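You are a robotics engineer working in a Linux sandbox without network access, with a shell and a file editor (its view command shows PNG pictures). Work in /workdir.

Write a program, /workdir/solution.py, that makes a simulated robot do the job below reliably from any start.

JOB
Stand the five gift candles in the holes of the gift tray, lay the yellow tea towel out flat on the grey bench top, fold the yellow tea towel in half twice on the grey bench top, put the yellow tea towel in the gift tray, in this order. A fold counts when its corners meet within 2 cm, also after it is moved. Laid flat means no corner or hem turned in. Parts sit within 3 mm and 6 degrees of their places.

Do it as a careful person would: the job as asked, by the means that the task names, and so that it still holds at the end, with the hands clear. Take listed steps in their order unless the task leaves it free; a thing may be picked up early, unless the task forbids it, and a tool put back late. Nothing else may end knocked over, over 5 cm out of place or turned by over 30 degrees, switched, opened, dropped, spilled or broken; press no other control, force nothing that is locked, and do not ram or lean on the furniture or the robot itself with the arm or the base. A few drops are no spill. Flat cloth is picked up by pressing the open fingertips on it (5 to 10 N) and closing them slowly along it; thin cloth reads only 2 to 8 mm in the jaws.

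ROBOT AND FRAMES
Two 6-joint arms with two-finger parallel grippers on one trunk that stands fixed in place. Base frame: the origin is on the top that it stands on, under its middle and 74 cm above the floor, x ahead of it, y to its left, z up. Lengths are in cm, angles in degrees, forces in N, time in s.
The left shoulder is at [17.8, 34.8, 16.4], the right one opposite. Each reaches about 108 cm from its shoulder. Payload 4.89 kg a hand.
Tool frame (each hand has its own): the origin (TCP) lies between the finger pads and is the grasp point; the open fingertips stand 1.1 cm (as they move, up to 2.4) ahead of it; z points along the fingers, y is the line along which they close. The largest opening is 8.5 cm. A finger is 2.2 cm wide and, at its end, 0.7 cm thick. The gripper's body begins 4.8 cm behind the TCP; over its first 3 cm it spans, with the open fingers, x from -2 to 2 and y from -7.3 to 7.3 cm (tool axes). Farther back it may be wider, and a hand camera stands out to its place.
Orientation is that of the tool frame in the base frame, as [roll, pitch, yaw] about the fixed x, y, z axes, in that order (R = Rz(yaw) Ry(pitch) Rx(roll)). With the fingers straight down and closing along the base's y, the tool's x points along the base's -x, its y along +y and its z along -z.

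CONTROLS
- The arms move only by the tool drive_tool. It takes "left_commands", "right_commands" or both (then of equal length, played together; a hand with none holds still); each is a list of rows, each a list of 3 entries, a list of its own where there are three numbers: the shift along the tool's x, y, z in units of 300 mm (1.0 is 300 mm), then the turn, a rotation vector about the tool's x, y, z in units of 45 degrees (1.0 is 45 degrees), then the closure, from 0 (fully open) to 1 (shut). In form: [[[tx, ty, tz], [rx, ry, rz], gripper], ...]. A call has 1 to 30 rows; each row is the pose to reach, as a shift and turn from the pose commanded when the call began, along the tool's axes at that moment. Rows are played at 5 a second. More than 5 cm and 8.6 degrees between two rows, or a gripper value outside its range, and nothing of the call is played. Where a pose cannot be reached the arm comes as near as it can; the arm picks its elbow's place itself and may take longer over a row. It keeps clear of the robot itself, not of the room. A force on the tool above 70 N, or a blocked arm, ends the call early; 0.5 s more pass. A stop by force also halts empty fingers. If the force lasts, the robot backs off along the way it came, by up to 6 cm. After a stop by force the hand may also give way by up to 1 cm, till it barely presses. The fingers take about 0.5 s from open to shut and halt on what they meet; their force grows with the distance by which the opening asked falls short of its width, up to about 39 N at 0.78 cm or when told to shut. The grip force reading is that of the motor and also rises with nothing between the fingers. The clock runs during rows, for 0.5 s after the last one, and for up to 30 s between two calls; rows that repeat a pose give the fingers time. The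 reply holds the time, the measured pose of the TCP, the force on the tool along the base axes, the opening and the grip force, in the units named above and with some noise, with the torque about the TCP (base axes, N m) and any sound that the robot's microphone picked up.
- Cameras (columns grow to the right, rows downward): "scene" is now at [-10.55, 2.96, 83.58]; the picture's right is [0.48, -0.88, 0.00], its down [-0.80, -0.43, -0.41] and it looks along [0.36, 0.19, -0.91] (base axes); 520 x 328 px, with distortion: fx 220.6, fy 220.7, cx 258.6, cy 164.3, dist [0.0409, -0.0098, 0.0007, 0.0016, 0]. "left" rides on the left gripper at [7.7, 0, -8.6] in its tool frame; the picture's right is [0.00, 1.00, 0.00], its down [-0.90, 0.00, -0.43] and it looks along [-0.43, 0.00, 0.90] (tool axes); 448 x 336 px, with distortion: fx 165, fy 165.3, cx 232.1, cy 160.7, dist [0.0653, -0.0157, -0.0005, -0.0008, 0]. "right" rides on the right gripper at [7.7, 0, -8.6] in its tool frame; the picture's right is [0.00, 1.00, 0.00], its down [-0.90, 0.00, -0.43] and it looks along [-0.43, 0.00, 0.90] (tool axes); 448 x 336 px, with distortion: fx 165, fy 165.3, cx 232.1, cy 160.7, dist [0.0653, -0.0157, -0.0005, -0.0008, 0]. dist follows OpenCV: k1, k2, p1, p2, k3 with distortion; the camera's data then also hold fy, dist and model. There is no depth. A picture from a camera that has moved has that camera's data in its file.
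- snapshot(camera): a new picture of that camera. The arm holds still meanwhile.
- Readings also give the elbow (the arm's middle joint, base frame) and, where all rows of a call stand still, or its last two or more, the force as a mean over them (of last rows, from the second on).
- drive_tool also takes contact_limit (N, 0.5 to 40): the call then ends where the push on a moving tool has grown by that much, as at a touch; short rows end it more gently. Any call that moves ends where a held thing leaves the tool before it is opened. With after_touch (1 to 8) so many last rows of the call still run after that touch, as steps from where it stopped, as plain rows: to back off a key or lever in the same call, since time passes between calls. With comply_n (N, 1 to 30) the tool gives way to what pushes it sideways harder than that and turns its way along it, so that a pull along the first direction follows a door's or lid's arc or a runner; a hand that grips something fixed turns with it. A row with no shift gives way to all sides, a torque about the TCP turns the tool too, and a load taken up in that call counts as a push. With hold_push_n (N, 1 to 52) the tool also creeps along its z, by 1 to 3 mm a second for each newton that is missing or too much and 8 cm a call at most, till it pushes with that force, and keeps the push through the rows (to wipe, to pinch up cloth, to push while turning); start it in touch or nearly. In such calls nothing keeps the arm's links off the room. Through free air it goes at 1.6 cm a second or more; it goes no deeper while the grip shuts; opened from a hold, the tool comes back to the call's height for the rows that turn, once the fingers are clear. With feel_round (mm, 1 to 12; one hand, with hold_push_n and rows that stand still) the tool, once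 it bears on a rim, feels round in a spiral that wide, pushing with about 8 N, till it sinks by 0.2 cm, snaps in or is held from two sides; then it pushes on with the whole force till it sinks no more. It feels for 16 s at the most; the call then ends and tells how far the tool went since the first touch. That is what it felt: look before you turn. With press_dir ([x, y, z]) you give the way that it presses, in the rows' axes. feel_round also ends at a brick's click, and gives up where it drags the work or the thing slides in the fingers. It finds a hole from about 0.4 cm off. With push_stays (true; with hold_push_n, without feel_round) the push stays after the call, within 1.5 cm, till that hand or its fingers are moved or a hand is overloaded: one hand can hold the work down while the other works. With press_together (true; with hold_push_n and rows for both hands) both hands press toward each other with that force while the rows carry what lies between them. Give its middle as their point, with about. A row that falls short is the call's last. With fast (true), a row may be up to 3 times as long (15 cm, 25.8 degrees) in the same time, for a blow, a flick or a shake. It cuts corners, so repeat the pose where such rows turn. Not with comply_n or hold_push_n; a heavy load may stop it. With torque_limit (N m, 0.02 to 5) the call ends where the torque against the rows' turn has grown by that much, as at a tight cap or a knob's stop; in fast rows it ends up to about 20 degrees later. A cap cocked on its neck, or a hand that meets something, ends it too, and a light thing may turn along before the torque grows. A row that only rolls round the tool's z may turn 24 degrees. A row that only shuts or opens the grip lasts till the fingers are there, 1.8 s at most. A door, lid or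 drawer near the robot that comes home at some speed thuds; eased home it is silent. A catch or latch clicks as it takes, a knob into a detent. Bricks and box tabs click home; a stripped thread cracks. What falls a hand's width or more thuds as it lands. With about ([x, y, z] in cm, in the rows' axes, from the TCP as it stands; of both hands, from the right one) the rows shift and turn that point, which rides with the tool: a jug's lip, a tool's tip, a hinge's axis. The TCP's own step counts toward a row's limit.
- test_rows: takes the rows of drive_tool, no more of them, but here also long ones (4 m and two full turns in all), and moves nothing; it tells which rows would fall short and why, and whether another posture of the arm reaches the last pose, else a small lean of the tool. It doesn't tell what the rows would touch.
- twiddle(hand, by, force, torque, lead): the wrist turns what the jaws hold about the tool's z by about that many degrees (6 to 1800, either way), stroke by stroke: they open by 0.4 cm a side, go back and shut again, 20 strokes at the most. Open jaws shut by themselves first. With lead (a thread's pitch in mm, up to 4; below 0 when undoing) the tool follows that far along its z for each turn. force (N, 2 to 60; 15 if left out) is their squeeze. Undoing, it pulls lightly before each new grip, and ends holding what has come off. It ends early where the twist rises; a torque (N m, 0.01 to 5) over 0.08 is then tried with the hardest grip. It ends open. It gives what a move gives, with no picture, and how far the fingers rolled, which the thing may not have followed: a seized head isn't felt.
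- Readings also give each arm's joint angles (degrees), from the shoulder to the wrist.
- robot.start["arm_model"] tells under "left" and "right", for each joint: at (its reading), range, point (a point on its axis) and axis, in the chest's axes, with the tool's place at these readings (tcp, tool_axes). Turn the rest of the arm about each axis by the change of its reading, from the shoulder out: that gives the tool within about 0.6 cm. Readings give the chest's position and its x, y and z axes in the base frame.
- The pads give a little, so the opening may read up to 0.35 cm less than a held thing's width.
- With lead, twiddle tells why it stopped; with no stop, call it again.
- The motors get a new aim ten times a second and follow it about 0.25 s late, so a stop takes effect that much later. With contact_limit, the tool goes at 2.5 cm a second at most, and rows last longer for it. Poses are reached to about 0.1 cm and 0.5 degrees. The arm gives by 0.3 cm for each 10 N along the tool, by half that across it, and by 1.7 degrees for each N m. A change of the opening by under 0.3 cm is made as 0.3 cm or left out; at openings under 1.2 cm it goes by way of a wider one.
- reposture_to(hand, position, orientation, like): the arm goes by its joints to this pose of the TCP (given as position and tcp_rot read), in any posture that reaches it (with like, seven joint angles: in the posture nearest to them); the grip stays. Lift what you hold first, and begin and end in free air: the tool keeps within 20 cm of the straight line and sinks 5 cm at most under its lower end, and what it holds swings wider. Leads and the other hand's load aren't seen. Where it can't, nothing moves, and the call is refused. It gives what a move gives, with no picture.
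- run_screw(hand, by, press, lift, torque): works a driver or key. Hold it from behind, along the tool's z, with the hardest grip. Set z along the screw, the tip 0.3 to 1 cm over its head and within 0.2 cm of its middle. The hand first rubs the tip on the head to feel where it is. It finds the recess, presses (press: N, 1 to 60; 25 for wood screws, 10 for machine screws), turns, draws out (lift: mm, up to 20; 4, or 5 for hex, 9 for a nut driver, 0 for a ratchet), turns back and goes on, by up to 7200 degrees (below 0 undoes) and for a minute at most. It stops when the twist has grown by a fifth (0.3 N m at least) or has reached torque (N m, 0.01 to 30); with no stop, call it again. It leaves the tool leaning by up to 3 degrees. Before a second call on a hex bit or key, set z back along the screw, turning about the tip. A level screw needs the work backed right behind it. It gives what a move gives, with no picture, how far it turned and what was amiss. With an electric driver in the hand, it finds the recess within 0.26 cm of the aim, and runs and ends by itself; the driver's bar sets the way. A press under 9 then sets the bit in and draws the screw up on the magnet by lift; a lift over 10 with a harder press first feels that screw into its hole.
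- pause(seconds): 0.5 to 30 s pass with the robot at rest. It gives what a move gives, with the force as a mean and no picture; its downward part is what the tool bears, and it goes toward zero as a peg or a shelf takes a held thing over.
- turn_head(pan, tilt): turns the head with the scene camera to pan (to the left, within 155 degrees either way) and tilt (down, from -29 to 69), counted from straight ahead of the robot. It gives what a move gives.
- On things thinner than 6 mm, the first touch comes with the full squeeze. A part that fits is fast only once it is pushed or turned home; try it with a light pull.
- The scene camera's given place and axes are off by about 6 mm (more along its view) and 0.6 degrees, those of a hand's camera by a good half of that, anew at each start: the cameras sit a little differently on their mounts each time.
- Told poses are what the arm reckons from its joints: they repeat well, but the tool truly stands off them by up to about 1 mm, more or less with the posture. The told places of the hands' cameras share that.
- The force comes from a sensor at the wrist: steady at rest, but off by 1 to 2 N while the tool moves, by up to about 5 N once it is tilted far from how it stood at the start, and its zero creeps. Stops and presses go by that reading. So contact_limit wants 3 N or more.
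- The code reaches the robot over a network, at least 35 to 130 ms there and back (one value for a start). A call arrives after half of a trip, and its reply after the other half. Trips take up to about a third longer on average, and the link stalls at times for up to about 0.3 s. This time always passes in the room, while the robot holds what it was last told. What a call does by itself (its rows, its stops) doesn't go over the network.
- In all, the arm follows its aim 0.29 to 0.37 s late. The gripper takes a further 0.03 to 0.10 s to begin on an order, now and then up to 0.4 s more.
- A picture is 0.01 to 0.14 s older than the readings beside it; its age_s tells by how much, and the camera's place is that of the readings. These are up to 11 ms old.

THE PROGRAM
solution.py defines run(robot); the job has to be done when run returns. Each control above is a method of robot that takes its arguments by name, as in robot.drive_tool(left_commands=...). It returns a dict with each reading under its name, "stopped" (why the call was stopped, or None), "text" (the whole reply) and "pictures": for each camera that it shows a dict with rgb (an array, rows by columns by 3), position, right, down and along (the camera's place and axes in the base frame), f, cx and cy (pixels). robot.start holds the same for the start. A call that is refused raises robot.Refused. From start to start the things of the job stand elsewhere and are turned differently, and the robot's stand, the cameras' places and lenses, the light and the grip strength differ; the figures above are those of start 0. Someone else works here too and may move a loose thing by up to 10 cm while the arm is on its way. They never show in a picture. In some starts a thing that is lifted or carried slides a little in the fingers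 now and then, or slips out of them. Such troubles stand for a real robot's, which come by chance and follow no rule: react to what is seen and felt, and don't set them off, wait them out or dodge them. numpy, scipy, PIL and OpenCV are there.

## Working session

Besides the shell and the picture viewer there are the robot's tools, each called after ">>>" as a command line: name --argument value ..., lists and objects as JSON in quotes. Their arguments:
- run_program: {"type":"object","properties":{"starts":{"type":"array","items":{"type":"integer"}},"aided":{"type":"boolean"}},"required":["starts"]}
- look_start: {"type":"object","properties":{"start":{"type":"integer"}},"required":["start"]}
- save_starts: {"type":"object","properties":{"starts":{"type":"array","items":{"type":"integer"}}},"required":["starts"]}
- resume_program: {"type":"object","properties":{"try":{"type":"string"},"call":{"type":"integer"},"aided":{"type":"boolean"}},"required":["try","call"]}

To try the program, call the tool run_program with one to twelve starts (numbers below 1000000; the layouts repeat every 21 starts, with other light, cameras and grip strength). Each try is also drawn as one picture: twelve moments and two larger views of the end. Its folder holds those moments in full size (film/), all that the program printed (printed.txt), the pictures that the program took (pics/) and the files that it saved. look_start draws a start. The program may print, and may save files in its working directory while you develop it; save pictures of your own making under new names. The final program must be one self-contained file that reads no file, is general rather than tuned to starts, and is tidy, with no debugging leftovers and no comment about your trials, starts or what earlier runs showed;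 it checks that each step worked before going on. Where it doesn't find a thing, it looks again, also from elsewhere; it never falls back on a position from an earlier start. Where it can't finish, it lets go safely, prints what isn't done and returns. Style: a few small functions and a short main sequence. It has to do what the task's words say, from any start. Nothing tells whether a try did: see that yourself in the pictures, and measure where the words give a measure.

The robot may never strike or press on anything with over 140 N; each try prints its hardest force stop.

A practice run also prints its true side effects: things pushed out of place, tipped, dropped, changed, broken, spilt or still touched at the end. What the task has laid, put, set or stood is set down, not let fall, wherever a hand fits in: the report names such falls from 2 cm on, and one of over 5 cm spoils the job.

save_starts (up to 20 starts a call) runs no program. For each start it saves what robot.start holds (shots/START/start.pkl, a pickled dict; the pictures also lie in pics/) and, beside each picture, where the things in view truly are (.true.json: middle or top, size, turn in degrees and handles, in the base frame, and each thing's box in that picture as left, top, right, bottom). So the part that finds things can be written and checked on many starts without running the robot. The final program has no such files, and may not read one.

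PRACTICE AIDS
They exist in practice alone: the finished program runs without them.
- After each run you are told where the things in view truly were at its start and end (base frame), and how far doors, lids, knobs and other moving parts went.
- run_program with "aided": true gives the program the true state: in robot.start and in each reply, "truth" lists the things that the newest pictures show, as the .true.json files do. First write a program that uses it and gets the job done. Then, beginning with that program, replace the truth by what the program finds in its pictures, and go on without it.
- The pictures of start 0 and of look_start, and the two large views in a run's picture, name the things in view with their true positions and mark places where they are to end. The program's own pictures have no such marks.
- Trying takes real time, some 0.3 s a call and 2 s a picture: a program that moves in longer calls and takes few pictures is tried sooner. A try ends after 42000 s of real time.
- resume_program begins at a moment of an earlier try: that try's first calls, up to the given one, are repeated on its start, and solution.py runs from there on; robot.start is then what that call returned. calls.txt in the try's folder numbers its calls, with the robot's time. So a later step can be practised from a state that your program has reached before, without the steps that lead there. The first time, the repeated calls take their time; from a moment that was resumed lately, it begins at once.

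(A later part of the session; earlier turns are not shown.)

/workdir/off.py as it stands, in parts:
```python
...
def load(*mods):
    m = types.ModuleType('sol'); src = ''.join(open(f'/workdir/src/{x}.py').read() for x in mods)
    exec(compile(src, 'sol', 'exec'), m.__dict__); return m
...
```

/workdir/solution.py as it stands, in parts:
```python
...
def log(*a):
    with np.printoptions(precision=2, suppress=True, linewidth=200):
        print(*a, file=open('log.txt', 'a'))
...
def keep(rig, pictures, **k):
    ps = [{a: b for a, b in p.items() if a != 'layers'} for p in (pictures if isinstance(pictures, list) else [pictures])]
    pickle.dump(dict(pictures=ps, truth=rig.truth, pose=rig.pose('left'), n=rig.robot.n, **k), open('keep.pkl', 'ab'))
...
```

>>> run_program --starts '[105,107,108,110,111,113,115,118,120,121,123,124]' --aided true

```text
start 105: the program ran to its end; ended at 885 s after 390 calls; force stops 0; side effects: none; picture: runs/044_start105/film.png
truly, at the start (base frame, cm): gift tray middle [33.3, 18.9, 1.5], turned 99.0 degrees; gift candle middle [47.7, 43.4, 3.5], turned -168.0 degrees; gift candle middle [39.5, 46.7, 3.5], turned 89.0 degrees; gift candle middle [18.2, 48.7, 3.5], turned 90.0 degrees; gift candle middle [29.9, 45.8, 3.5], turned -149.0 degrees; gift candle middle [20.6, 40.1, 2.6], turned 84.0 degrees; yellow tea towel middle [34.6, -14.5, 1.9], its own corners [[24.3, -20.6, 0.1], [30.4, -13.4, 0.1], [32.1, -1.0, 4.6], [46.0, -18.6, 0.1]], 22% lying open; grey bench top top [15.7, -10.4, 0.0], turned -90.0 degrees; gift tray top [33.8, 16.0, 0.5], turned 99.0 degrees; green t-shirt middle [15.7, 69.3, 3.6], its own corners (two of the hem, then the upper outer ends) [[23.6, 69.0, 0.3], [16.1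, 67.1, 0.2], [13.8, 79.3, 0.1], [21.6, 62.2, 0.3]], the middle of its top edge [6.3, 74.6, 0.2], 18% lying open; tealight pack middle [49.2, -46.8, 1.0], turned 93.0 degrees; birthday candle pack middle [41.4, -46.8, 0.9], turned 93.0 degrees; candle board middle [32.7, 46.9, 0.5], turned 89.0 degrees; matchbox middle [33.8, -46.8, 0.8], turned 93.0 degrees
truly, at the end (base frame, cm): gift tray middle [33.9, 18.9, 1.5], turned 98.0 degrees; gift candle middle [38.4, 31.2, 3.1], turned -108.0 degrees; gift candle middle [44.6, 32.1, 3.1], turned 64.0 degrees; gift candle middle [26.1, 29.4, 3.1], turned 55.0 degrees; gift candle middle [32.2, 30.2, 3.1], turned 126.0 degrees; gift candle middle [20.0, 28.4, 3.1], turned 83.0 degrees; yellow tea towel middle [33.6, 16.7, 0.8], its own corners [[23.4, 6.1, 0.7], [23.4, 6.5, 0.9], [23.6, 6.7, 1.1], [23.1, 6.8, 0.6]], 27% lying open; grey bench top top [15.7, -10.4, 0.0], turned -90.0 degrees; gift tray top [34.3, 16.0, 0.5], turned 98.0 degrees; tealight pack middle [49.2, -46.8, 1.0], turned 93.0 degrees; birthday candle pack middle [41.4, -46.8, 0.9], turned 93.0 degrees; green mailer right inner wall middle [39.5, -58.6, 0.2], turned to 0.0 degrees (shut 90.0, open 0.0); green mailer right wall top middle [39.5, -62.1, 0.2], turned to 0.0 degrees (shut 90.0, open 0.0); matchbox middle [33.8, -46.8, 0.8], turned 93.0 degrees; green mailer right front ear middle [48.6, -66.7, 0.2], turned to -0.0 degrees (shut 90.0, open 0.0); green mailer right outer wall middle [39.5, -65.7, 0.2], turned to -0.0 degrees (shut 90.0, open 0.0)
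truly, parts that move: green mailer right inner wall turns from 90 (shut) to 0 (open) degrees: 0 at the start, 0 to 0 on the way, 0 at the end; green mailer right wall top turns from 90 (shut) to 0 (open) degrees: 0 at the start, 0 to 0 on the way, 0 at the end; green mailer right front ear turns from 90 (shut) to 0 (open) degrees: -0 at the start, -0 to -0 on the way, -0 at the end; green mailer right outer wall turns from 90 (shut) to 0 (open) degrees: -0 at the start, -0 to -0 on the way, -0 at the end; green mailer right back ear turns from 90 (shut) to 0 (open) degrees: 0 at the start, 0 to 0 on the way, 0 at the end; green mailer right lid wing turns from 90 (shut) to 0 (open) degrees: 0 at the start, 0 to 0 on the way, 0 at the end

start 107: the program ran to its end; ended at 2014 s after 890 calls; force stops 0; side effects: none; picture: runs/044_start107/film.png
truly, at the start (base frame, cm): gift tray middle [30.7, 19.1, 1.5], turned -105.0 degrees; gift candle middle [50.9, 45.2, 3.5], turned 90.0 degrees; gift candle middle [44.1, 45.1, 3.5], turned 90.0 degrees; gift candle middle [37.3, 45.1, 3.5], turned 90.0 degrees; gift candle middle [30.1, 53.2, 1.9], turned -1.0 degrees; gift candle middle [23.7, 45.0, 3.5], turned 90.0 degrees; yellow tea towel middle [41.7, -6.7, 2.3], its own corners [[31.6, -13.7, 0.1], [36.7, -5.9, 0.1], [41.2, -0.9, 3.3], [57.3, -9.4, -0.8]], 22% lying open; grey bench top top [15.7, -10.4, 0.0], turned -90.0 degrees; gift tray top [31.5, 21.9, 0.5], turned -105.0 degrees; green t-shirt middle [15.7, 69.3, 3.6], its own corners (two of the hem, then the upper outer ends) [[23.6, 69.0, 0.3], [16.1, 67.1, 0.2], [13.8, 79.3, 0.1], [21.6, 62.2, 0.3]], the middle of its top edge [6.3, 74.6, 0.2], 18% lying open; candle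 board middle [37.3, 45.1, 0.5], turned 90.0 degrees
truly, at the end (base frame, cm): gift tray middle [31.5, 18.8, 1.5], turned -105.0 degrees; gift candle middle [28.5, 7.6, 3.1], turned -31.0 degrees; gift candle middle [22.5, 9.2, 3.1], turned -42.0 degrees; gift candle middle [34.4, 6.0, 3.1], turned -54.0 degrees; gift candle middle [16.5, 10.8, 3.1], turned -60.0 degrees; gift candle middle [40.5, 4.3, 3.1], turned -100.0 degrees; yellow tea towel middle [31.9, 22.7, 0.9], its own corners [[18.7, 17.5, 2.2], [18.3, 17.9, 0.8], [18.6, 17.2, 0.7], [19.0, 17.5, 1.9]], 26% lying open; grey bench top top [15.7, -10.4, 0.0], turned -90.0 degrees; gift tray top [32.3, 21.6, 0.5], turned -105.0 degrees; tealight pack middle [49.2, -46.8, 1.0], turned 93.0 degrees; birthday candle pack middle [41.4, -46.8, 0.9], turned 93.0 degrees; green mailer right inner wall middle [39.5, -58.6, 0.2], turned to 0.0 degrees (shut 90.0, open 0.0); green mailer right wall top middle [39.5, -62.1, 0.2], turned to 0.0 degrees (shut 90.0, open 0.0); matchbox middle [33.8, -46.8, 0.8], turned 93.0 degrees; green mailer right front ear middle [48.6, -66.7, 0.2], turned to -0.0 degrees (shut 90.0, open 0.0); green mailer right outer wall middle [39.5, -65.7, 0.2], turned to -0.0 degrees (shut 90.0, open 0.0)
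truly, parts that move: green mailer right inner wall turns from 90 (shut) to 0 (open) degrees: 0 at the start, 0 to 0 on the way, 0 at the end; green mailer right wall top turns from 90 (shut) to 0 (open) degrees: 0 at the start, 0 to 0 on the way, 0 at the end; green mailer right front ear turns from 90 (shut) to 0 (open) degrees: -0 at the start, -0 to -0 on the way, -0 at the end; green mailer right outer wall turns from 90 (shut) to 0 (open) degrees: -0 at the start, -0 to -0 on the way, -0 at the end; green mailer right back ear turns from 90 (shut) to 0 (open) degrees: 0 at the start, 0 to 0 on the way, 0 at the end; green mailer right lid wing turns from 90 (shut) to 0 (open) degrees: 0 at the start, 0 to 0 on the way, 0 at the end
Starting over with the towel: the towel has lost its fold

start 108: the program ran to its end; ended at 944 s after 396 calls; force stops 0; side effects: none; picture: runs/044_start108/film.png
truly, at the start (base frame, cm): gift tray middle [29.6, 10.3, 1.5], turned 60.0 degrees; gift candle middle [50.9, 46.9, 3.5], turned 97.0 degrees; gift candle middle [44.4, 37.1, 1.9], turned 2.0 degrees; gift candle middle [37.7, 53.0, 1.9], turned 4.0 degrees; gift candle middle [32.2, 36.6, 1.9], turned -173.0 degrees; gift candle middle [17.4, 30.1, 1.9], turned 87.0 degrees; yellow tea towel middle [35.6, -19.3, 2.1], its own corners [[24.1, -24.8, 0.1], [31.1, -18.0, 0.1], [35.5, -11.6, 4.8], [52.5, -25.8, 0.2]], 24% lying open; grey bench top top [15.7, -10.4, 0.0], turned -90.0 degrees; gift tray top [28.2, 7.7, 0.5], turned 60.0 degrees; tealight pack middle [49.2, -46.8, 1.0], turned 93.0 degrees; birthday candle pack middle [41.4, -46.8, 0.9], turned 93.0 degrees; matchbox middle [33.8, -46.8, 0.8], turned 93.0 degrees;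 green mailer right inner wall middle [39.5, -58.6, 0.2], turned to 0.0 degrees (shut 90.0, open 0.0); green mailer right wall top middle [39.5, -62.1, 0.2], turned to 0.0 degrees (shut 90.0, open 0.0); green mailer right front ear middle [48.6, -66.7, 0.2], turned to -0.0 degrees (shut 90.0, open 0.0); green mailer right outer wall middle [39.5, -65.7, 0.2], turned to -0.0 degrees (shut 90.0, open 0.0)
truly, at the end (base frame, cm): gift tray middle [30.4, 10.5, 1.5], turned 59.0 degrees; gift candle middle [41.6, 17.3, 3.1], turned 108.0 degrees; gift candle middle [31.0, 23.6, 3.1], turned -100.0 degrees; gift candle middle [46.9, 14.0, 3.1], turned -171.0 degrees; gift candle middle [36.3, 20.4, 3.1], turned 51.0 degrees; gift candle middle [25.6, 26.8, 3.1], turned -45.0 degrees; yellow tea towel middle [29.5, 8.8, 0.9], its own corners [[15.0, 8.6, 0.6], [15.4, 7.9, 1.1], [15.1, 7.6, 0.8], [15.1, 7.6, 0.6]], 27% lying open; grey bench top top [15.7, -10.4, 0.0], turned -90.0 degrees; gift tray top [28.9, 8.0, 0.5], turned 59.0 degrees; tealight pack middle [49.2, -46.8, 1.0], turned 93.0 degrees; birthday candle pack middle [41.4, -46.8, 0.9], turned 93.0 degrees; green mailer right inner wall middle [39.5, -58.6, 0.2], turned to 0.0 degrees (shut 90.0, open 0.0); matchbox middle [33.8, -46.8, 0.8], turned 93.0 degrees; green mailer right wall top middle [39.5, -62.1, 0.2], turned to 0.0 degrees (shut 90.0, open 0.0); green mailer right front ear middle [48.6, -66.7, 0.2], turned to -0.0 degrees (shut 90.0, open 0.0); green mailer right outer wall middle [39.5, -65.7, 0.2], turned to -0.0 degrees (shut 90.0, open 0.0)
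truly, parts that move: green mailer right inner wall turns from 90 (shut) to 0 (open) degrees: 0 at the start, 0 to 0 on the way, 0 at the end; green mailer right wall top turns from 90 (shut) to 0 (open) degrees: 0 at the start, 0 to 0 on the way, 0 at the end; green mailer right front ear turns from 90 (shut) to 0 (open) degrees: -0 at the start, -0 to -0 on the way, -0 at the end; green mailer right outer wall turns from 90 (shut) to 0 (open) degrees: -0 at the start, -0 to -0 on the way, -0 at the end; green mailer right back ear turns from 90 (shut) to 0 (open) degrees: 0 at the start, 0 to 0 on the way, 0 at the end; green mailer right lid wing turns from 90 (shut) to 0 (open) degrees: 0 at the start, 0 to 0 on the way, 0 at the end

start 110: the program ran to its end; ended at 1080 s after 475 calls; force stops 0; side effects: none; picture: runs/044_start110/film.png
truly, at the start (base frame, cm): gift tray middle [33.3, 17.2, 1.5], turned -178.0 degrees; gift candle middle [46.8, 50.5, 1.9], turned -2.0 degrees; gift candle middle [39.4, 40.5, 3.5], turned -92.0 degrees; gift candle middle [33.9, 42.6, 3.5], turned 86.0 degrees; gift candle middle [25.1, 40.6, 3.5], turned 159.0 degrees; gift candle middle [19.0, 51.4, 1.9], turned -2.0 degrees; yellow tea towel middle [31.8, -11.0, 2.0], its own corners [[21.5, -17.0, 0.1], [27.8, -9.6, 0.1], [29.3, -3.1, 2.0], [48.8, -14.4, 0.1]], 23% lying open; grey bench top top [15.7, -10.4, 0.0], turned -90.0 degrees; gift tray top [36.2, 17.3, 0.5], turned -178.0 degrees; tealight pack middle [49.2, -46.8, 1.0], turned 93.0 degrees; birthday candle pack middle [41.4, -46.8, 0.9], turned 93.0 degrees; green t-shirt middle [15.7, 69.3, 3.6], its own corners (two of the hem, then the upper outer ends) [[23.6, 69.0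, 0.3], [16.1, 67.1, 0.2], [13.8, 79.3, 0.1], [21.6, 62.2, 0.3]], the middle of its top edge [6.3, 74.6, 0.2], 18% lying open; matchbox middle [33.8, -46.8, 0.8], turned 93.0 degrees; candle board middle [33.9, 42.6, 0.5], turned 86.0 degrees
truly, at the end (base frame, cm): gift tray middle [33.6, 17.2, 1.5], turned -178.0 degrees; gift candle middle [21.7, 29.1, 3.1], turned -81.0 degrees; gift candle middle [22.1, 16.6, 3.1], turned -128.0 degrees; gift candle middle [22.4, 10.4, 3.1], turned 38.0 degrees; gift candle middle [22.5, 4.3, 3.1], turned -165.0 degrees; gift candle middle [21.8, 22.9, 3.1], turned -89.0 degrees; yellow tea towel middle [35.3, 17.1, 0.9], its own corners [[44.0, 5.9, 1.2], [43.0, 5.4, 0.6], [44.3, 5.7, 0.8], [43.8, 5.4, 1.1]], 26% lying open; grey bench top top [15.7, -10.4, 0.0], turned -90.0 degrees; gift tray top [36.5, 17.3, 0.5], turned -178.0 degrees; tealight pack middle [49.2, -46.8, 1.0], turned 93.0 degrees; birthday candle pack middle [41.4, -46.8, 0.9], turned 93.0 degrees; green mailer right inner wall middle [39.5, -58.6, 0.2], turned to 0.0 degrees (shut 90.0, open 0.0); green mailer right wall top middle [39.5, -62.1, 0.2], turned to 0.0 degrees (shut 90.0, open 0.0); matchbox middle [33.8, -46.8, 0.8], turned 93.0 degrees; green mailer right front ear middle [48.6, -66.7, 0.2], turned to -0.0 degrees (shut 90.0, open 0.0); green mailer right outer wall middle [39.5, -65.7, 0.2], turned to -0.0 degrees (shut 90.0, open 0.0)
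truly, parts that move: green mailer right inner wall turns from 90 (shut) to 0 (open) degrees: 0 at the start, 0 to 0 on the way, 0 at the end; green mailer right wall top turns from 90 (shut) to 0 (open) degrees: 0 at the start, 0 to 0 on the way, 0 at the end; green mailer right front ear turns from 90 (shut) to 0 (open) degrees: -0 at the start, -0 to -0 on the way, -0 at the end; green mailer right outer wall turns from 90 (shut) to 0 (open) degrees: -0 at the start, -0 to -0 on the way, -0 at the end; green mailer front wall turns from 90 (shut) to 0 (open) degrees: 0 at the start, 0 to 0 on the way, 0 at the end; green mailer right lid wing turns from 90 (shut) to 0 (open) degrees: 0 at the start, 0 to 0 on the way, 0 at the end; green mailer lid turns from 90 (shut) to 0 (open) degrees: -0 at the start, -0 to -0 on the way, -0 at the end; green mailer right back ear turns from 90 (shut) to 0 (open) degrees: 0 at the start, 0 to 0 on the way, 0 at the end
Looking at the candles anew: stopped in row 5 (left hand): the held thing left the tool; the commanded pose is now the measured one

start 111: the program ran to its end; ended at 1147 s after 473 calls; force stops 0; side effects: none; picture: runs/044_start111/film.png
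truly, at the start (base frame, cm): gift tray middle [37.3, 15.5, 1.5], turned 95.0 degrees; gift candle middle [42.9, 35.3, 1.9], turned 177.0 degrees; gift candle middle [42.4, 51.8, 1.9], turned -179.0 degrees; gift candle middle [51.2, 36.0, 1.9], turned 3.0 degrees; gift candle middle [30.2, 35.4, 1.9], turned -180.0 degrees; gift candle middle [23.5, 50.9, 1.9], turned -178.0 degrees; yellow tea towel middle [29.6, -11.5, 2.3], its own corners [[20.3, -20.0, 0.1], [23.5, -11.5, 0.1], [22.3, -5.9, 0.1], [47.2, -12.1, 0.1]], 23% lying open; grey bench top top [15.7, -10.4, 0.0], turned -90.0 degrees; gift tray top [37.6, 12.6, 0.5], turned 95.0 degrees; tealight pack middle [49.2, -46.8, 1.0], turned 93.0 degrees; birthday candle pack middle [41.4, -46.8, 0.9], turned 93.0 degrees; matchbox middle [33.8, -46.8, 0.8], turned 93.0 degrees; green t-shirt middle [15.7, 69.3, 3.6], its own corners (two of the hem, then the upper outer ends) [[23.6, 69.0, 0.3], [16.1, 67.1, 0.2], [13.8, 79.3, 0.1], [21.6, 62.2, 0.3]], the middle of its top edge [6.3, 74.6, 0.2], 18% lying open; green mailer right inner wall middle [39.5, -58.6, 0.2], turned to 0.0 degrees (shut 90.0, open 0.0); candle board middle [36.1, 43.8, 0.5], turned 91.0 degrees
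truly, at the end (base frame, cm): gift tray middle [37.3, 15.6, 1.5], turned 95.0 degrees; gift candle middle [30.1, 26.6, 3.1], turned -40.0 degrees; gift candle middle [42.4, 27.7, 3.1], turned 105.0 degrees; gift candle middle [36.3, 27.1, 3.1], turned 140.0 degrees; gift candle middle [48.5, 28.2, 3.1], turned 143.0 degrees; gift candle middle [23.9, 26.0, 3.1], turned 143.0 degrees; yellow tea towel middle [37.3, 13.4, 0.9], its own corners [[26.3, 4.3, 1.6], [26.0, 4.3, 0.6], [26.3, 3.9, 0.7], [26.5, 3.9, 1.0]], 26% lying open; grey bench top top [15.7, -10.4, 0.0], turned -90.0 degrees; gift tray top [37.6, 12.7, 0.5], turned 95.0 degrees; tealight pack middle [49.2, -46.8, 1.0], turned 93.0 degrees; birthday candle pack middle [41.4, -46.8, 0.9], turned 93.0 degrees; green mailer right inner wall middle [39.5, -58.6, 0.2], turned to 0.0 degrees (shut 90.0, open 0.0); green mailer right wall top middle [39.5, -62.1, 0.2], turned to 0.0 degrees (shut 90.0, open 0.0); matchbox middle [33.8, -46.8, 0.8], turned 93.0 degrees; green mailer right front ear middle [48.6, -66.7, 0.2], turned to -0.0 degrees (shut 90.0, open 0.0); green mailer right outer wall middle [39.5, -65.7, 0.2], turned to -0.0 degrees (shut 90.0, open 0.0)
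truly, parts that move: green mailer right inner wall turns from 90 (shut) to 0 (open) degrees: 0 at the start, 0 to 0 on the way, 0 at the end; green mailer right wall top turns from 90 (shut) to 0 (open) degrees: 0 at the start, 0 to 0 on the way, 0 at the end; green mailer right front ear turns from 90 (shut) to 0 (open) degrees: -0 at the start, -0 to -0 on the way, -0 at the end; green mailer right outer wall turns from 90 (shut) to 0 (open) degrees: -0 at the start, -0 to -0 on the way, -0 at the end; green mailer right lid wing turns from 90 (shut) to 0 (open) degrees: 0 at the start, 0 to 0 on the way, 0 at the end; green mailer right back ear turns from 90 (shut) to 0 (open) degrees: 0 at the start, 0 to 0 on the way, 0 at the end

start 113: the program ran to its end; ended at 1050 s after 440 calls; force stops 0; side effects: none; picture: runs/044_start113/film.png
truly, at the start (base frame, cm): gift tray middle [32.8, 16.5, 1.5], turned 13.0 degrees; gift candle middle [50.1, 51.8, 1.9], turned -178.0 degrees; gift candle middle [43.3, 44.2, 3.5], turned 92.0 degrees; gift candle middle [32.6, 36.3, 1.9], turned -172.0 degrees; gift candle middle [33.3, 46.9, 3.5], turned 30.0 degrees; yellow tea towel middle [39.0, -12.2, 1.9], its own corners [[27.7, -14.7, 0.1], [35.7, -9.7, 0.1], [36.9, -3.5, 0.1], [51.8, -25.4, 0.1]], 25% lying open; grey bench top top [15.7, -10.3, 0.0], turned -90.0 degrees; gift tray top [29.9, 15.8, 0.5], turned 13.0 degrees; candle board middle [36.5, 44.0, 0.5], turned 92.0 degrees; tealight pack middle [49.2, -46.8, 1.0], turned 93.0 degrees; birthday candle pack middle [41.4, -46.8, 0.9], turned 93.0 degrees; matchbox middle [33.8, -46.8, 0.8], turned 93.0 degrees
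truly, at the end (base frame, cm): gift tray middle [32.9, 16.3, 1.5], turned 12.0 degrees; gift candle middle [44.1, 18.6, 3.1], turned 84.0 degrees; gift candle middle [45.5, 12.6, 3.1], turned 66.0 degrees; gift candle middle [46.9, 6.5, 3.1], turned 142.0 degrees; gift candle middle [42.9, 24.7, 3.1], turned -7.0 degrees; gift candle middle [41.6, 30.8, 3.1], turned 129.0 degrees; yellow tea towel middle [29.6, 15.0, 0.8], its own corners [[40.2, 5.1, 0.8], [40.1, 5.1, 0.9], [39.7, 4.9, 1.1], [40.1, 5.0, 0.6]], 26% lying open; grey bench top top [15.7, -10.3, 0.0], turned -90.0 degrees; gift tray top [30.1, 15.6, 0.5], turned 12.0 degrees; tealight pack middle [49.2, -46.8, 1.0], turned 93.0 degrees; birthday candle pack middle [41.4, -46.8, 0.9], turned 93.0 degrees; green mailer right inner wall middle [39.5, -58.6, 0.2], turned to 0.0 degrees (shut 90.0, open 0.0); green mailer right wall top middle [39.5, -62.1, 0.2], turned to 0.0 degrees (shut 90.0, open 0.0); matchbox middle [33.8, -46.8, 0.8], turned 93.0 degrees; green mailer right front ear middle [48.6, -66.7, 0.2], turned to -0.0 degrees (shut 90.0, open 0.0); green mailer right outer wall middle [39.5, -65.7, 0.2], turned to -0.0 degrees (shut 90.0, open 0.0)
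truly, parts that move: green mailer right inner wall turns from 90 (shut) to 0 (open) degrees: 0 at the start, 0 to 0 on the way, 0 at the end; green mailer right wall top turns from 90 (shut) to 0 (open) degrees: 0 at the start, 0 to 0 on the way, 0 at the end; green mailer right front ear turns from 90 (shut) to 0 (open) degrees: -0 at the start, -0 to -0 on the way, -0 at the end; green mailer right outer wall turns from 90 (shut) to 0 (open) degrees: -0 at the start, -0 to -0 on the way, -0 at the end; green mailer right back ear turns from 90 (shut) to 0 (open) degrees: 0 at the start, 0 to 0 on the way, 0 at the end; green mailer right lid wing turns from 90 (shut) to 0 (open) degrees: 0 at the start, 0 to 0 on the way, 0 at the end

start 115: the program ran to its end; ended at 1279 s after 537 calls; force stops 0; side effects: none; picture: runs/044_start115/film.png
truly, at the start (base frame, cm): gift tray middle [26.8, 16.3, 1.5], turned 12.0 degrees; gift candle middle [48.6, 44.0, 3.5], turned 86.0 degrees; gift candle middle [41.8, 52.4, 1.9], turned -7.0 degrees; gift candle middle [37.2, 38.1, 3.0], turned -165.0 degrees; gift candle middle [30.1, 42.2, 3.5], turned -142.0 degrees; gift candle middle [17.5, 56.4, 1.9], turned -115.0 degrees; yellow tea towel middle [40.4, -10.0, 2.1], its own corners [[28.6, -13.4, 0.1], [36.1, -7.0, 0.1], [37.3, -2.3, 0.1], [55.2, -20.2, 0.1]], 25% lying open; grey bench top top [15.7, -10.4, 0.0], turned -90.0 degrees; gift tray top [23.9, 15.7, 0.5], turned 12.0 degrees; green t-shirt middle [15.7, 69.3, 3.6], its own corners (two of the hem, then the upper outer ends) [[23.6, 69.0, 0.3], [16.1, 67.1, 0.2], [13.8, 79.3, 0.1], [21.6, 62.2, 0.3]], the middle of its top edge [6.3, 74.6, 0.2], 18% lying open
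truly, at the end (base frame, cm): gift tray middle [26.7, 14.7, 1.5], turned 10.0 degrees; gift candle middle [38.0, 16.7, 3.1], turned 38.0 degrees; gift candle middle [36.1, 28.9, 3.1], turned -121.0 degrees; gift candle middle [39.1, 10.5, 3.1], turned 102.0 degrees; gift candle middle [37.0, 22.8, 3.1], turned -167.0 degrees; gift candle middle [40.3, 4.4, 3.1], turned -60.0 degrees; yellow tea towel middle [23.3, 13.9, 0.8], its own corners [[33.5, 3.6, 0.8], [33.8, 3.8, 0.7], [33.0, 3.5, 0.6], [33.0, 4.1, 2.4]], 26% lying open; grey bench top top [15.7, -10.4, 0.0], turned -90.0 degrees; gift tray top [23.9, 14.2, 0.5], turned 10.0 degrees; tealight pack middle [49.2, -46.8, 1.0], turned 93.0 degrees; birthday candle pack middle [41.4, -46.8, 0.9], turned 93.0 degrees; green mailer right inner wall middle [39.5, -58.6, 0.2], turned to 0.0 degrees (shut 90.0, open 0.0); green mailer right wall top middle [39.5, -62.1, 0.2], turned to 0.0 degrees (shut 90.0, open 0.0); matchbox middle [33.8, -46.8, 0.8], turned 93.0 degrees; green mailer right front ear middle [48.6, -66.7, 0.2], turned to -0.0 degrees (shut 90.0, open 0.0); green mailer right outer wall middle [39.5, -65.7, 0.2], turned to -0.0 degrees (shut 90.0, open 0.0)
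truly, parts that move: green mailer right inner wall turns from 90 (shut) to 0 (open) degrees: 0 at the start, 0 to 0 on the way, 0 at the end; green mailer right wall top turns from 90 (shut) to 0 (open) degrees: 0 at the start, 0 to 0 on the way, 0 at the end; green mailer right front ear turns from 90 (shut) to 0 (open) degrees: -0 at the start, -0 to -0 on the way, -0 at the end; green mailer right outer wall turns from 90 (shut) to 0 (open) degrees: -0 at the start, -0 to -0 on the way, -0 at the end; green mailer right back ear turns from 90 (shut) to 0 (open) degrees: 0 at the start, 0 to 0 on the way, 0 at the end
Looking at the candles anew: stopped in row 5 (left hand): the held thing left the tool; the commanded pose is now the measured one
Looking at the candles anew: stopped in row 5 (left hand): the held thing left the tool; the commanded pose is now the measured one
Looking at the candles anew: stopped in row 5 (left hand): the held thing left the tool; the commanded pose is now the measured one

start 118: the program ran to its end; ended at 869 s after 387 calls; force stops 0; side effects: none; picture: runs/044_start118/film.png
truly, at the start (base frame, cm): gift tray middle [33.1, 18.2, 1.5], turned 107.0 degrees; gift candle middle [50.0, 41.5, 3.5], turned -55.0 degrees; gift candle middle [41.6, 52.8, 1.9], turned 1.0 degrees; gift candle middle [35.5, 44.2, 3.5], turned 90.0 degrees; gift candle middle [28.7, 44.2, 3.5], turned 90.0 degrees; yellow tea towel middle [35.2, -13.9, 1.9], its own corners [[23.8, -19.1, 0.1], [30.4, -12.2, 0.1], [30.7, -6.3, 0.1], [53.3, -19.6, 0.1]], 26% lying open; grey bench top top [15.7, -10.4, 0.0], turned -90.0 degrees; gift tray top [34.0, 15.4, 0.5], turned 107.0 degrees; tealight pack middle [49.2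, -46.8, 1.0], turned 93.0 degrees; birthday candle pack middle [41.4, -46.8, 0.9], turned 93.0 degrees; candle board middle [35.5, 44.2, 0.5], turned 90.0 degrees
truly, at the end (base frame, cm): gift tray middle [33.3, 18.2, 1.5], turned 107.0 degrees; gift candle middle [36.0, 31.1, 3.1], turned -140.0 degrees; gift candle middle [24.1, 27.6, 3.1], turned -21.0 degrees; gift candle middle [30.0, 29.3, 3.1], turned 28.0 degrees; gift candle middle [18.1, 25.8, 3.1], turned 30.0 degrees; gift candle middle [41.9, 32.9, 3.1], turned 40.0 degrees; yellow tea towel middle [33.6, 16.3, 0.8], its own corners [[24.8, 4.4, 1.0], [24.7, 4.8, 1.1], [24.9, 5.0, 1.2], [25.1, 4.9, 0.7]], 27% lying open; grey bench top top [15.7, -10.4, 0.0], turned -90.0 degrees; gift tray top [34.1, 15.5, 0.5], turned 107.0 degrees; tealight pack middle [49.2, -46.8, 1.0], turned 93.0 degrees; birthday candle pack middle [41.4, -46.8, 0.9], turned 93.0 degrees; green mailer right inner wall middle [39.5, -58.6, 0.2], turned to 0.0 degrees (shut 90.0, open 0.0); green mailer right wall top middle [39.5, -62.1, 0.2], turned to 0.0 degrees (shut 90.0, open 0.0); matchbox middle [33.8, -46.8, 0.8], turned 93.0 degrees; green mailer right front ear middle [48.6, -66.7, 0.2], turned to -0.0 degrees (shut 90.0, open 0.0); green mailer right outer wall middle [39.5, -65.7, 0.2], turned to -0.0 degrees (shut 90.0, open 0.0)
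truly, parts that move: green mailer right inner wall turns from 90 (shut) to 0 (open) degrees: 0 at the start, 0 to 0 on the way, 0 at the end; green mailer right wall top turns from 90 (shut) to 0 (open) degrees: 0 at the start, 0 to 0 on the way, 0 at the end; green mailer right front ear turns from 90 (shut) to 0 (open) degrees: -0 at the start, -0 to -0 on the way, -0 at the end; green mailer right outer wall turns from 90 (shut) to 0 (open) degrees: -0 at the start, -0 to -0 on the way, -0 at the end; green mailer right back ear turns from 90 (shut) to 0 (open) degrees: 0 at the start, 0 to 0 on the way, 0 at the end; green mailer right lid wing turns from 90 (shut) to 0 (open) degrees: 0 at the start, 0 to 0 on the way, 0 at the end

start 120: the program ran to its end; ended at 952 s after 416 calls; force stops 0; side effects: none; picture: runs/044_start120/film.png
truly, at the start (base frame, cm): gift tray middle [32.8, 16.5, 1.5], turned 78.0 degrees; gift candle middle [52.8, 47.4, 2.6], turned 155.0 degrees; gift candle middle [44.1, 47.9, 3.5], turned -168.0 degrees; gift candle middle [32.9, 47.8, 3.5], turned 102.0 degrees; gift candle middle [20.0, 42.9, 3.5], turned -81.0 degrees; gift candle middle [19.4, 53.1, 1.9], turned 7.0 degrees; yellow tea towel middle [31.7, -9.8, 2.1], its own corners [[21.9, -17.9, 0.1], [27.2, -9.5, 0.1], [27.1, -4.6, 0.1], [46.6, -15.7, 0.1]], 23% lying open; grey bench top top [15.7, -10.4, 0.0], turned -90.0 degrees; gift tray top [32.1, 13.6, 0.5], turned 78.0 degrees; green t-shirt middle [15.7, 69.3, 3.6], its own corners (two of the hem, then the upper outer ends) [[23.6, 69.0, 0.3], [16.1, 67.1, 0.2], [13.8, 79.3, 0.1], [21.6, 62.2, 0.3]], the middle of its top edge [6.3, 74.6, 0.2], 18% lying open; candle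 board middle [32.9, 47.8, 0.5], turned 102.0 degrees; tealight pack middle [49.2, -46.8, 1.0], turned 93.0 degrees; birthday candle pack middle [41.4, -46.8, 0.9], turned 93.0 degrees
truly, at the end (base frame, cm): gift tray middle [32.9, 16.6, 1.5], turned 77.0 degrees; gift candle middle [47.5, 25.1, 3.1], turned 118.0 degrees; gift candle middle [35.4, 27.9, 3.1], turned -133.0 degrees; gift candle middle [41.5, 26.5, 3.1], turned 126.0 degrees; gift candle middle [23.3, 30.6, 3.1], turned -117.0 degrees; gift candle middle [29.4, 29.3, 3.1], turned 63.0 degrees; yellow tea towel middle [32.3, 14.7, 0.9], its own corners [[19.3, 8.0, 0.8], [19.0, 9.2, 1.0], [19.3, 9.2, 1.2], [18.7, 9.2, 0.7]], 26% lying open; grey bench top top [15.7, -10.4, 0.0], turned -90.0 degrees; gift tray top [32.3, 13.8, 0.5], turned 77.0 degrees; tealight pack middle [49.2, -46.8, 1.0], turned 93.0 degrees; birthday candle pack middle [41.4, -46.8, 0.9], turned 93.0 degrees; green mailer right inner wall middle [39.5, -58.6, 0.2], turned to 0.0 degrees (shut 90.0, open 0.0); green mailer right wall top middle [39.5, -62.1, 0.2], turned to 0.0 degrees (shut 90.0, open 0.0); matchbox middle [33.8, -46.8, 0.8], turned 93.0 degrees; green mailer right front ear middle [48.6, -66.7, 0.2], turned to -0.0 degrees (shut 90.0, open 0.0); green mailer right outer wall middle [39.5, -65.7, 0.2], turned to -0.0 degrees (shut 90.0, open 0.0)
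truly, parts that move: green mailer right inner wall turns from 90 (shut) to 0 (open) degrees: 0 at the start, 0 to 0 on the way, 0 at the end; green mailer right wall top turns from 90 (shut) to 0 (open) degrees: 0 at the start, 0 to 0 on the way, 0 at the end; green mailer right front ear turns from 90 (shut) to 0 (open) degrees: -0 at the start, -0 to -0 on the way, -0 at the end; green mailer right outer wall turns from 90 (shut) to 0 (open) degrees: -0 at the start, -0 to -0 on the way, -0 at the end; green mailer right back ear turns from 90 (shut) to 0 (open) degrees: 0 at the start, 0 to 0 on the way, 0 at the end; green mailer right lid wing turns from 90 (shut) to 0 (open) degrees: 0 at the start, 0 to 0 on the way, 0 at the end

start 121: the program ran to its end; ended at 1056 s after 462 calls; force stops 0; side effects: none; picture: runs/044_start121/film.png
truly, at the start (base frame, cm): gift tray middle [29.6, 17.6, 1.5], turned 80.0 degrees; gift candle middle [50.3, 44.1, 3.5], turned 22.0 degrees; gift candle middle [44.7, 47.3, 3.5], turned 88.0 degrees; gift candle middle [39.0, 47.5, 3.5], turned -55.0 degrees; gift candle middle [31.5, 44.7, 3.5], turned -26.0 degrees; gift candle middle [24.7, 39.6, 2.6], turned 20.0 degrees; yellow tea towel middle [32.0, -9.2, 2.0], its own corners [[20.8, -14.7, 0.1], [27.3, -7.3, 0.1], [31.5, -3.3, 1.7], [49.4, -15.4, 0.1]], 25% lying open; grey bench top top [15.7, -10.3, 0.0], turned -90.0 degrees; gift tray top [29.1, 14.7, 0.5], turned 80.0 degrees; green t-shirt middle [15.6, 69.3, 3.6], its own corners (two of the hem, then the upper outer ends) [[23.6, 69.0, 0.3], [16.1, 67.1, 0.2], [13.8, 79.3, 0.1], [21.6, 62.2, 0.3]], the middle of its top edge [6.3, 74.7, 0.2], 18% lying open; candle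 board middle [37.9, 47.5, 0.5], turned 88.0 degrees
truly, at the end (base frame, cm): gift tray middle [30.2, 17.1, 1.5], turned 78.0 degrees; gift candle middle [44.8, 25.6, 3.1], turned -4.0 degrees; gift candle middle [32.7, 28.4, 3.1], turned 134.0 degrees; gift candle middle [38.7, 27.0, 3.1], turned -20.0 degrees; gift candle middle [26.7, 29.6, 3.1], turned -86.0 degrees; gift candle middle [20.6, 31.1, 3.1], turned -40.0 degrees; yellow tea towel middle [29.3, 15.1, 0.9], its own corners [[16.2, 9.1, 0.7], [16.4, 9.2, 1.1], [16.1, 9.7, 1.1], [15.9, 9.8, 0.6]], 26% lying open; grey bench top top [15.7, -10.3, 0.0], turned -90.0 degrees; gift tray top [29.6, 14.3, 0.5], turned 78.0 degrees; tealight pack middle [49.2, -46.8, 1.0], turned 93.0 degrees; birthday candle pack middle [41.4, -46.8, 0.9], turned 93.0 degrees; green mailer right inner wall middle [39.5, -58.6, 0.2], turned to 0.0 degrees (shut 90.0, open 0.0); matchbox middle [33.8, -46.8, 0.8], turned 93.0 degrees; green mailer right wall top middle [39.5, -62.1, 0.2], turned to 0.0 degrees (shut 90.0, open 0.0); green mailer right front ear middle [48.6, -66.7, 0.2], turned to -0.0 degrees (shut 90.0, open 0.0); green mailer right outer wall middle [39.5, -65.7, 0.2], turned to -0.0 degrees (shut 90.0, open 0.0)
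truly, parts that move: green mailer right inner wall turns from 90 (shut) to 0 (open) degrees: 0 at the start, 0 to 0 on the way, 0 at the end; green mailer right wall top turns from 90 (shut) to 0 (open) degrees: 0 at the start, 0 to 0 on the way, 0 at the end; green mailer right front ear turns from 90 (shut) to 0 (open) degrees: -0 at the start, -0 to -0 on the way, -0 at the end; green mailer right outer wall turns from 90 (shut) to 0 (open) degrees: -0 at the start, -0 to -0 on the way, -0 at the end; green mailer right back ear turns from 90 (shut) to 0 (open) degrees: 0 at the start, 0 to 0 on the way, 0 at the end

start 123: the program ran to its end; ended at 970 s after 418 calls; force stops 0; side effects: none; picture: runs/044_start123/film.png
truly, at the start (base frame, cm): gift tray middle [34.8, 15.4, 1.5], turned 89.0 degrees; gift candle middle [48.6, 43.9, 3.5], turned 155.0 degrees; gift candle middle [41.5, 47.8, 3.5], turned 174.0 degrees; gift candle middle [34.9, 43.7, 3.5], turned 71.0 degrees; gift candle middle [25.0, 44.3, 3.5], turned 115.0 degrees; yellow tea towel middle [32.0, -15.4, 1.8], its own corners [[20.3, -19.8, 0.1], [27.3, -13.2, 0.1], [30.6, -0.6, 2.5], [48.4, -24.4, 0.1]], 27% lying open; grey bench top top [15.7, -10.3, 0.0], turned -90.0 degrees; gift tray top [34.8, 12.5, 0.5], turned 89.0 degrees; tealight pack middle [49.2, -46.8, 1.0], turned 93.0 degrees; birthday candle pack middle [41.4, -46.8, 0.9], turned 93.0 degrees; matchbox middle [33.8, -46.8, 0.8], turned 93.0 degrees; green t-shirt middle [15.6, 69.3, 3.6], its own corners (two of the hem, then the upper outer ends) [[23.6, 69.0, 0.3], [16.1, 67.1, 0.2], [13.8, 79.3, 0.1], [21.6, 62.2, 0.3]], the middle of its top edge [6.3, 74.7, 0.2], 18% lying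 open; green mailer right inner wall middle [39.6, -58.6, 0.2], turned to 0.0 degrees (shut 90.0, open 0.0)
truly, at the end (base frame, cm): gift tray middle [35.1, 15.5, 1.5], turned 89.0 degrees; gift candle middle [35.2, 27.0, 3.1], turned -142.0 degrees; gift candle middle [41.5, 26.9, 3.1], turned -150.0 degrees; gift candle middle [29.0, 27.1, 3.1], turned -1.0 degrees; gift candle middle [22.8, 27.2, 3.1], turned 32.0 degrees; gift candle middle [47.6, 26.8, 3.1], turned -97.0 degrees; yellow tea towel middle [34.6, 13.7, 0.9], its own corners [[23.1, 5.1, 0.8], [22.9, 5.0, 0.9], [22.8, 5.3, 1.1], [22.5, 5.9, 0.7]], 26% lying open; grey bench top top [15.7, -10.3, 0.0], turned -90.0 degrees; gift tray top [35.0, 12.6, 0.5], turned 89.0 degrees; tealight pack middle [49.2, -46.8, 1.0], turned 93.0 degrees; birthday candle pack middle [41.4, -46.8, 0.9], turned 93.0 degrees; green mailer right inner wall middle [39.6, -58.6, 0.2], turned to 0.0 degrees (shut 90.0, open 0.0); green mailer right wall top middle [39.6, -62.1, 0.2], turned to 0.0 degrees (shut 90.0, open 0.0); matchbox middle [33.8, -46.8, 0.8], turned 93.0 degrees; green mailer right front ear middle [48.6, -66.7, 0.2], turned to -0.0 degrees (shut 90.0, open 0.0); green mailer right outer wall middle [39.6, -65.7, 0.2], turned to -0.0 degrees (shut 90.0, open 0.0)
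truly, parts that move: green mailer right inner wall turns from 90 (shut) to 0 (open) degrees: 0 at the start, 0 to 0 on the way, 0 at the end; green mailer right wall top turns from 90 (shut) to 0 (open) degrees: 0 at the start, 0 to 0 on the way, 0 at the end; green mailer right front ear turns from 90 (shut) to 0 (open) degrees: -0 at the start, -0 to -0 on the way, -0 at the end; green mailer right outer wall turns from 90 (shut) to 0 (open) degrees: -0 at the start, -0 to -0 on the way, -0 at the end; green mailer right back ear turns from 90 (shut) to 0 (open) degrees: 0 at the start, 0 to 0 on the way, 0 at the end; green mailer right lid wing turns from 90 (shut) to 0 (open) degrees: 0 at the start, 0 to 0 on the way, 0 at the end; green mailer front wall turns from 90 (shut) to 0 (open) degrees: 0 at the start, 0 to 0 on the way, 0 at the end
Looking at the candles anew: the candle has been moved

start 124: the program ran to its end; ended at 906 s after 398 calls; force stops 0; side effects: none; picture: runs/044_start124/film.png
truly, at the start (base frame, cm): gift tray middle [26.0, 16.8, 1.5], turned 15.0 degrees; gift candle middle [50.7, 45.8, 3.5], turned 94.0 degrees; gift candle middle [44.3, 40.2, 3.5], turned -161.0 degrees; gift candle middle [37.7, 43.1, 3.5], turned 93.0 degrees; gift candle middle [30.9, 42.8, 3.5], turned 93.0 degrees; gift candle middle [24.2, 40.7, 3.5], turned -63.0 degrees; yellow tea towel middle [33.1, -8.8, 2.0], its own corners [[22.0, -13.9, 0.1], [28.0, -6.8, 0.1], [34.6, -2.7, 2.3], [50.2, -16.4, 0.1]], 25% lying open; grey bench top top [15.7, -10.4, 0.0], turned -90.0 degrees; gift tray top [23.2, 16.1, 0.5], turned 15.0 degrees; candle board middle [37.7, 43.1, 0.5], turned 93.0 degrees
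truly, at the end (base frame, cm): gift tray middle [25.9, 16.9, 1.5], turned 15.0 degrees; gift candle middle [37.1, 19.9, 3.1], turned 79.0 degrees; gift candle middle [35.5, 25.9, 3.1], turned 175.0 degrees; gift candle middle [38.7, 13.9, 3.1], turned 69.0 degrees; gift candle middle [40.3, 7.9, 3.1], turned -53.0 degrees; gift candle middle [33.9, 31.8, 3.1], turned -74.0 degrees; yellow tea towel middle [22.4, 15.6, 0.9], its own corners [[33.7, 6.6, 0.7], [33.5, 6.7, 1.2], [33.4, 6.4, 1.3], [31.1, 6.9, 0.7]], 26% lying open; grey bench top top [15.7, -10.4, 0.0], turned -90.0 degrees; gift tray top [23.1, 16.1, 0.5], turned 15.0 degrees; tealight pack middle [49.2, -46.8, 1.0], turned 93.0 degrees; birthday candle pack middle [41.4, -46.8, 0.9], turned 93.0 degrees; green mailer right inner wall middle [39.5, -58.6, 0.2], turned to 0.0 degrees (shut 90.0, open 0.0); green mailer right wall top middle [39.5, -62.1, 0.2], turned to 0.0 degrees (shut 90.0, open 0.0); matchbox middle [33.8, -46.8, 0.8], turned 93.0 degrees; green mailer right front ear middle [48.6, -66.7, 0.2], turned to -0.0 degrees (shut 90.0, open 0.0); green mailer right outer wall middle [39.5, -65.7, 0.2], turned to -0.0 degrees (shut 90.0, open 0.0)
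truly, parts that move: green mailer right inner wall turns from 90 (shut) to 0 (open) degrees: 0 at the start, 0 to 0 on the way, 0 at the end; green mailer right wall top turns from 90 (shut) to 0 (open) degrees: 0 at the start, 0 to 0 on the way, 0 at the end; green mailer right front ear turns from 90 (shut) to 0 (open) degrees: -0 at the start, -0 to -0 on the way, -0 at the end; green mailer right outer wall turns from 90 (shut) to 0 (open) degrees: -0 at the start, -0 to -0 on the way, -0 at the end; green mailer right back ear turns from 90 (shut) to 0 (open) degrees: 0 at the start, 0 to 0 on the way, 0 at the end; green mailer right lid wing turns from 90 (shut) to 0 (open) degrees: 0 at the start, 0 to 0 on the way, 0 at the end
```

```bash
cd /workdir && cp solution.py bak/sol_044.py && cp -r src bak/src_044 && cat > ev.py <<'EOF'
import sys,glob,re,pickle,numpy as np
for pat in sys.argv[1:]:
  for r in sorted(glob.glob('runs/'+pat)):
    L=open(r+'/log.txt').read().split('\n'); out=[]; last=''
    for l in L:
        if l.startswith('# survey call'): last=l
        if l.startswith('STAGE flat'):
            k=re.search(r'(\[\[.*\]\]) (\S+) (\S+)',last)
            if k:
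                c=np.array(eval(k[1])); s=np.sort(np.linalg.norm((c-np.roll(c,1,0))[:,:2],axis=1))
                out.append(f"flat@{l.split()[2]} {s.round(1)} z{c[:,2].max()} open {k[2]} top {k[3]}")
            else: out.append(l)
        if l.startswith('STAGE fold'):
            k=re.match(r'STAGE fold (\d+) \[(.*?)\] (\S+)',l); out.append(f"f@{k[1]} {max(map(float,k[2].split() or [99]))}/{k[3]}")
        if l.startswith('excess'): out.append(l.split(']')[0]+']')
        if l.startswith(('TROUBLE','FAILED')): out.append(l[:30])
    t=None
    try:
        f=open(r+'/keep.pkl','rb')
        while 1: t=pickle.load(f)
    except Exception: pass
    tilts=[x['tilt'] for x in (t and t['truth'] or []) if x['name']=='gift candle']
    print(r[5:],'rounds',sum(l.startswith('spread') for l in L),'tilts',tilts,'\n   ',' | '.join(out))
EOF
python3 ev.py '044*'; cat runs/044_start124/printed.txt | tail -5
```

```text
044_start105 rounds 2 tilts [0, 0, 0, 0, 0] 
    flat@260 [33.7 34.5 49.5 49.8] z0.2 open 1.0 top 0.8 | f@295 0.7/1.2 | f@343 0.9/1.8 | f@372 0.7/2.1 | excess [-0.44  0.66]
044_start107 rounds 11 tilts [0, 0, 0, 0, 0] 
    flat@361 [34.  34.4 49.3 49.3] z0.3 open 1.0 top 0.7 | f@404 3.0/2.0 | f@448 3.3/2.7 | f@477 3.6/2.9 | excess [0.05 1.55] | TROUBLE the towel has lost its | f@484 3.6/2.9 | flat@768 [33.4 33.7 47.1 49. ] z1.3 open 1.0 top 1.5 | f@803 1.1/1.5 | f@843 1.5/1.8 | f@872 1.6/2.3 | excess [0.32 0.75]
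044_start108 rounds 2 tilts [0, 0, 0, 0, 0] 
    flat@273 [34.  34.2 48.4 49.4] z2.1 open 1.0 top 2.1 | f@308 0.5/0.7 | f@348 1.0/2.0 | f@377 0.9/2.1 | excess [-0.77  0.39]
044_start110 rounds 4 tilts [0, 0, 0, 0, 0] 
    TROUBLE stopped in row 5 (left | flat@353 [34.1 34.4 49.4 49.6] z0.1 open 1.0 top 0.8 | f@388 0.9/1.4 | f@428 1.6/1.9 | f@457 1.4/2.5 | excess [0.45 0.55]
044_start111 rounds 4 tilts [0, 0, 0, 0, 0] 
    flat@351 [33.9 34.7 49.5 49.6] z0.5 open 1.0 top 0.7 | f@386 0.8/1.2 | f@426 1.2/1.8 | f@455 1.0/2.0 | excess [0.39 0.37]
044_start113 rounds 2 tilts [0, 0, 0, 0, 0] 
    flat@318 [33.5 34.5 48.9 49.7] z0.3 open 1.0 top 0.6 | f@353 0.6/0.9 | f@393 0.5/1.7 | f@422 0.7/2.1 | excess [-0.75  0.55]
044_start115 rounds 3 tilts [0, 0, 0, 0, 0] 
    TROUBLE stopped in row 5 (left | TROUBLE stopped in row 5 (left | TROUBLE stopped in row 5 (left | flat@415 [34.  34.  48.5 48.9] z1.4 open 1.0 top 1.4 | f@450 2.4/2.3 | f@490 2.2/2.1 | f@519 1.9/2.4 | excess [0.32 0.37]
044_start118 rounds 2 tilts [0, 0, 0, 0, 0] 
    flat@261 [33.9 34.6 49.1 49.7] z0.1 open 1.0 top 0.7 | f@300 0.8/1.4 | f@340 0.8/1.9 | f@369 0.7/2.0 | excess [-0.86  0.28]
044_start120 rounds 2 tilts [0, 0, 0, 0, 0] 
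    flat@286 [34.1 34.4 49.3 49.6] z0.1 open 1.0 top 0.7 | f@329 1.4/2.0 | f@369 1.1/2.0 | f@398 1.3/2.7 | excess [-0.3   0.58]
044_start121 rounds 3 tilts [0, 0, 0, 0, 0] 
    flat@340 [33.7 34.3 48.8 49. ] z0.7 open 0.99 top 1.1 | f@375 0.8/1.6 | f@415 0.8/1.9 | f@444 0.9/2.1 | excess [-0.95  0.35]
044_start123 rounds 2 tilts [0, 0, 0, 0, 0] 
    TROUBLE the candle has been mo | flat@288 [33.8 34.6 49.4 49.5] z0.9 open 1.0 top 0.9 | f@331 0.8/1.5 | f@371 1.0/1.8 | f@400 1.0/2.1 | excess [-1.04  0.37]
044_start124 rounds 2 tilts [0, 0, 0, 0, 0] 
    flat@276 [33.9 34.6 49.3 49.6] z0.1 open 1.0 top 0.6 | f@311 1.7/1.7 | f@351 2.9/1.8 | f@380 2.6/2.1 | excess [-0.75  0.55]
```

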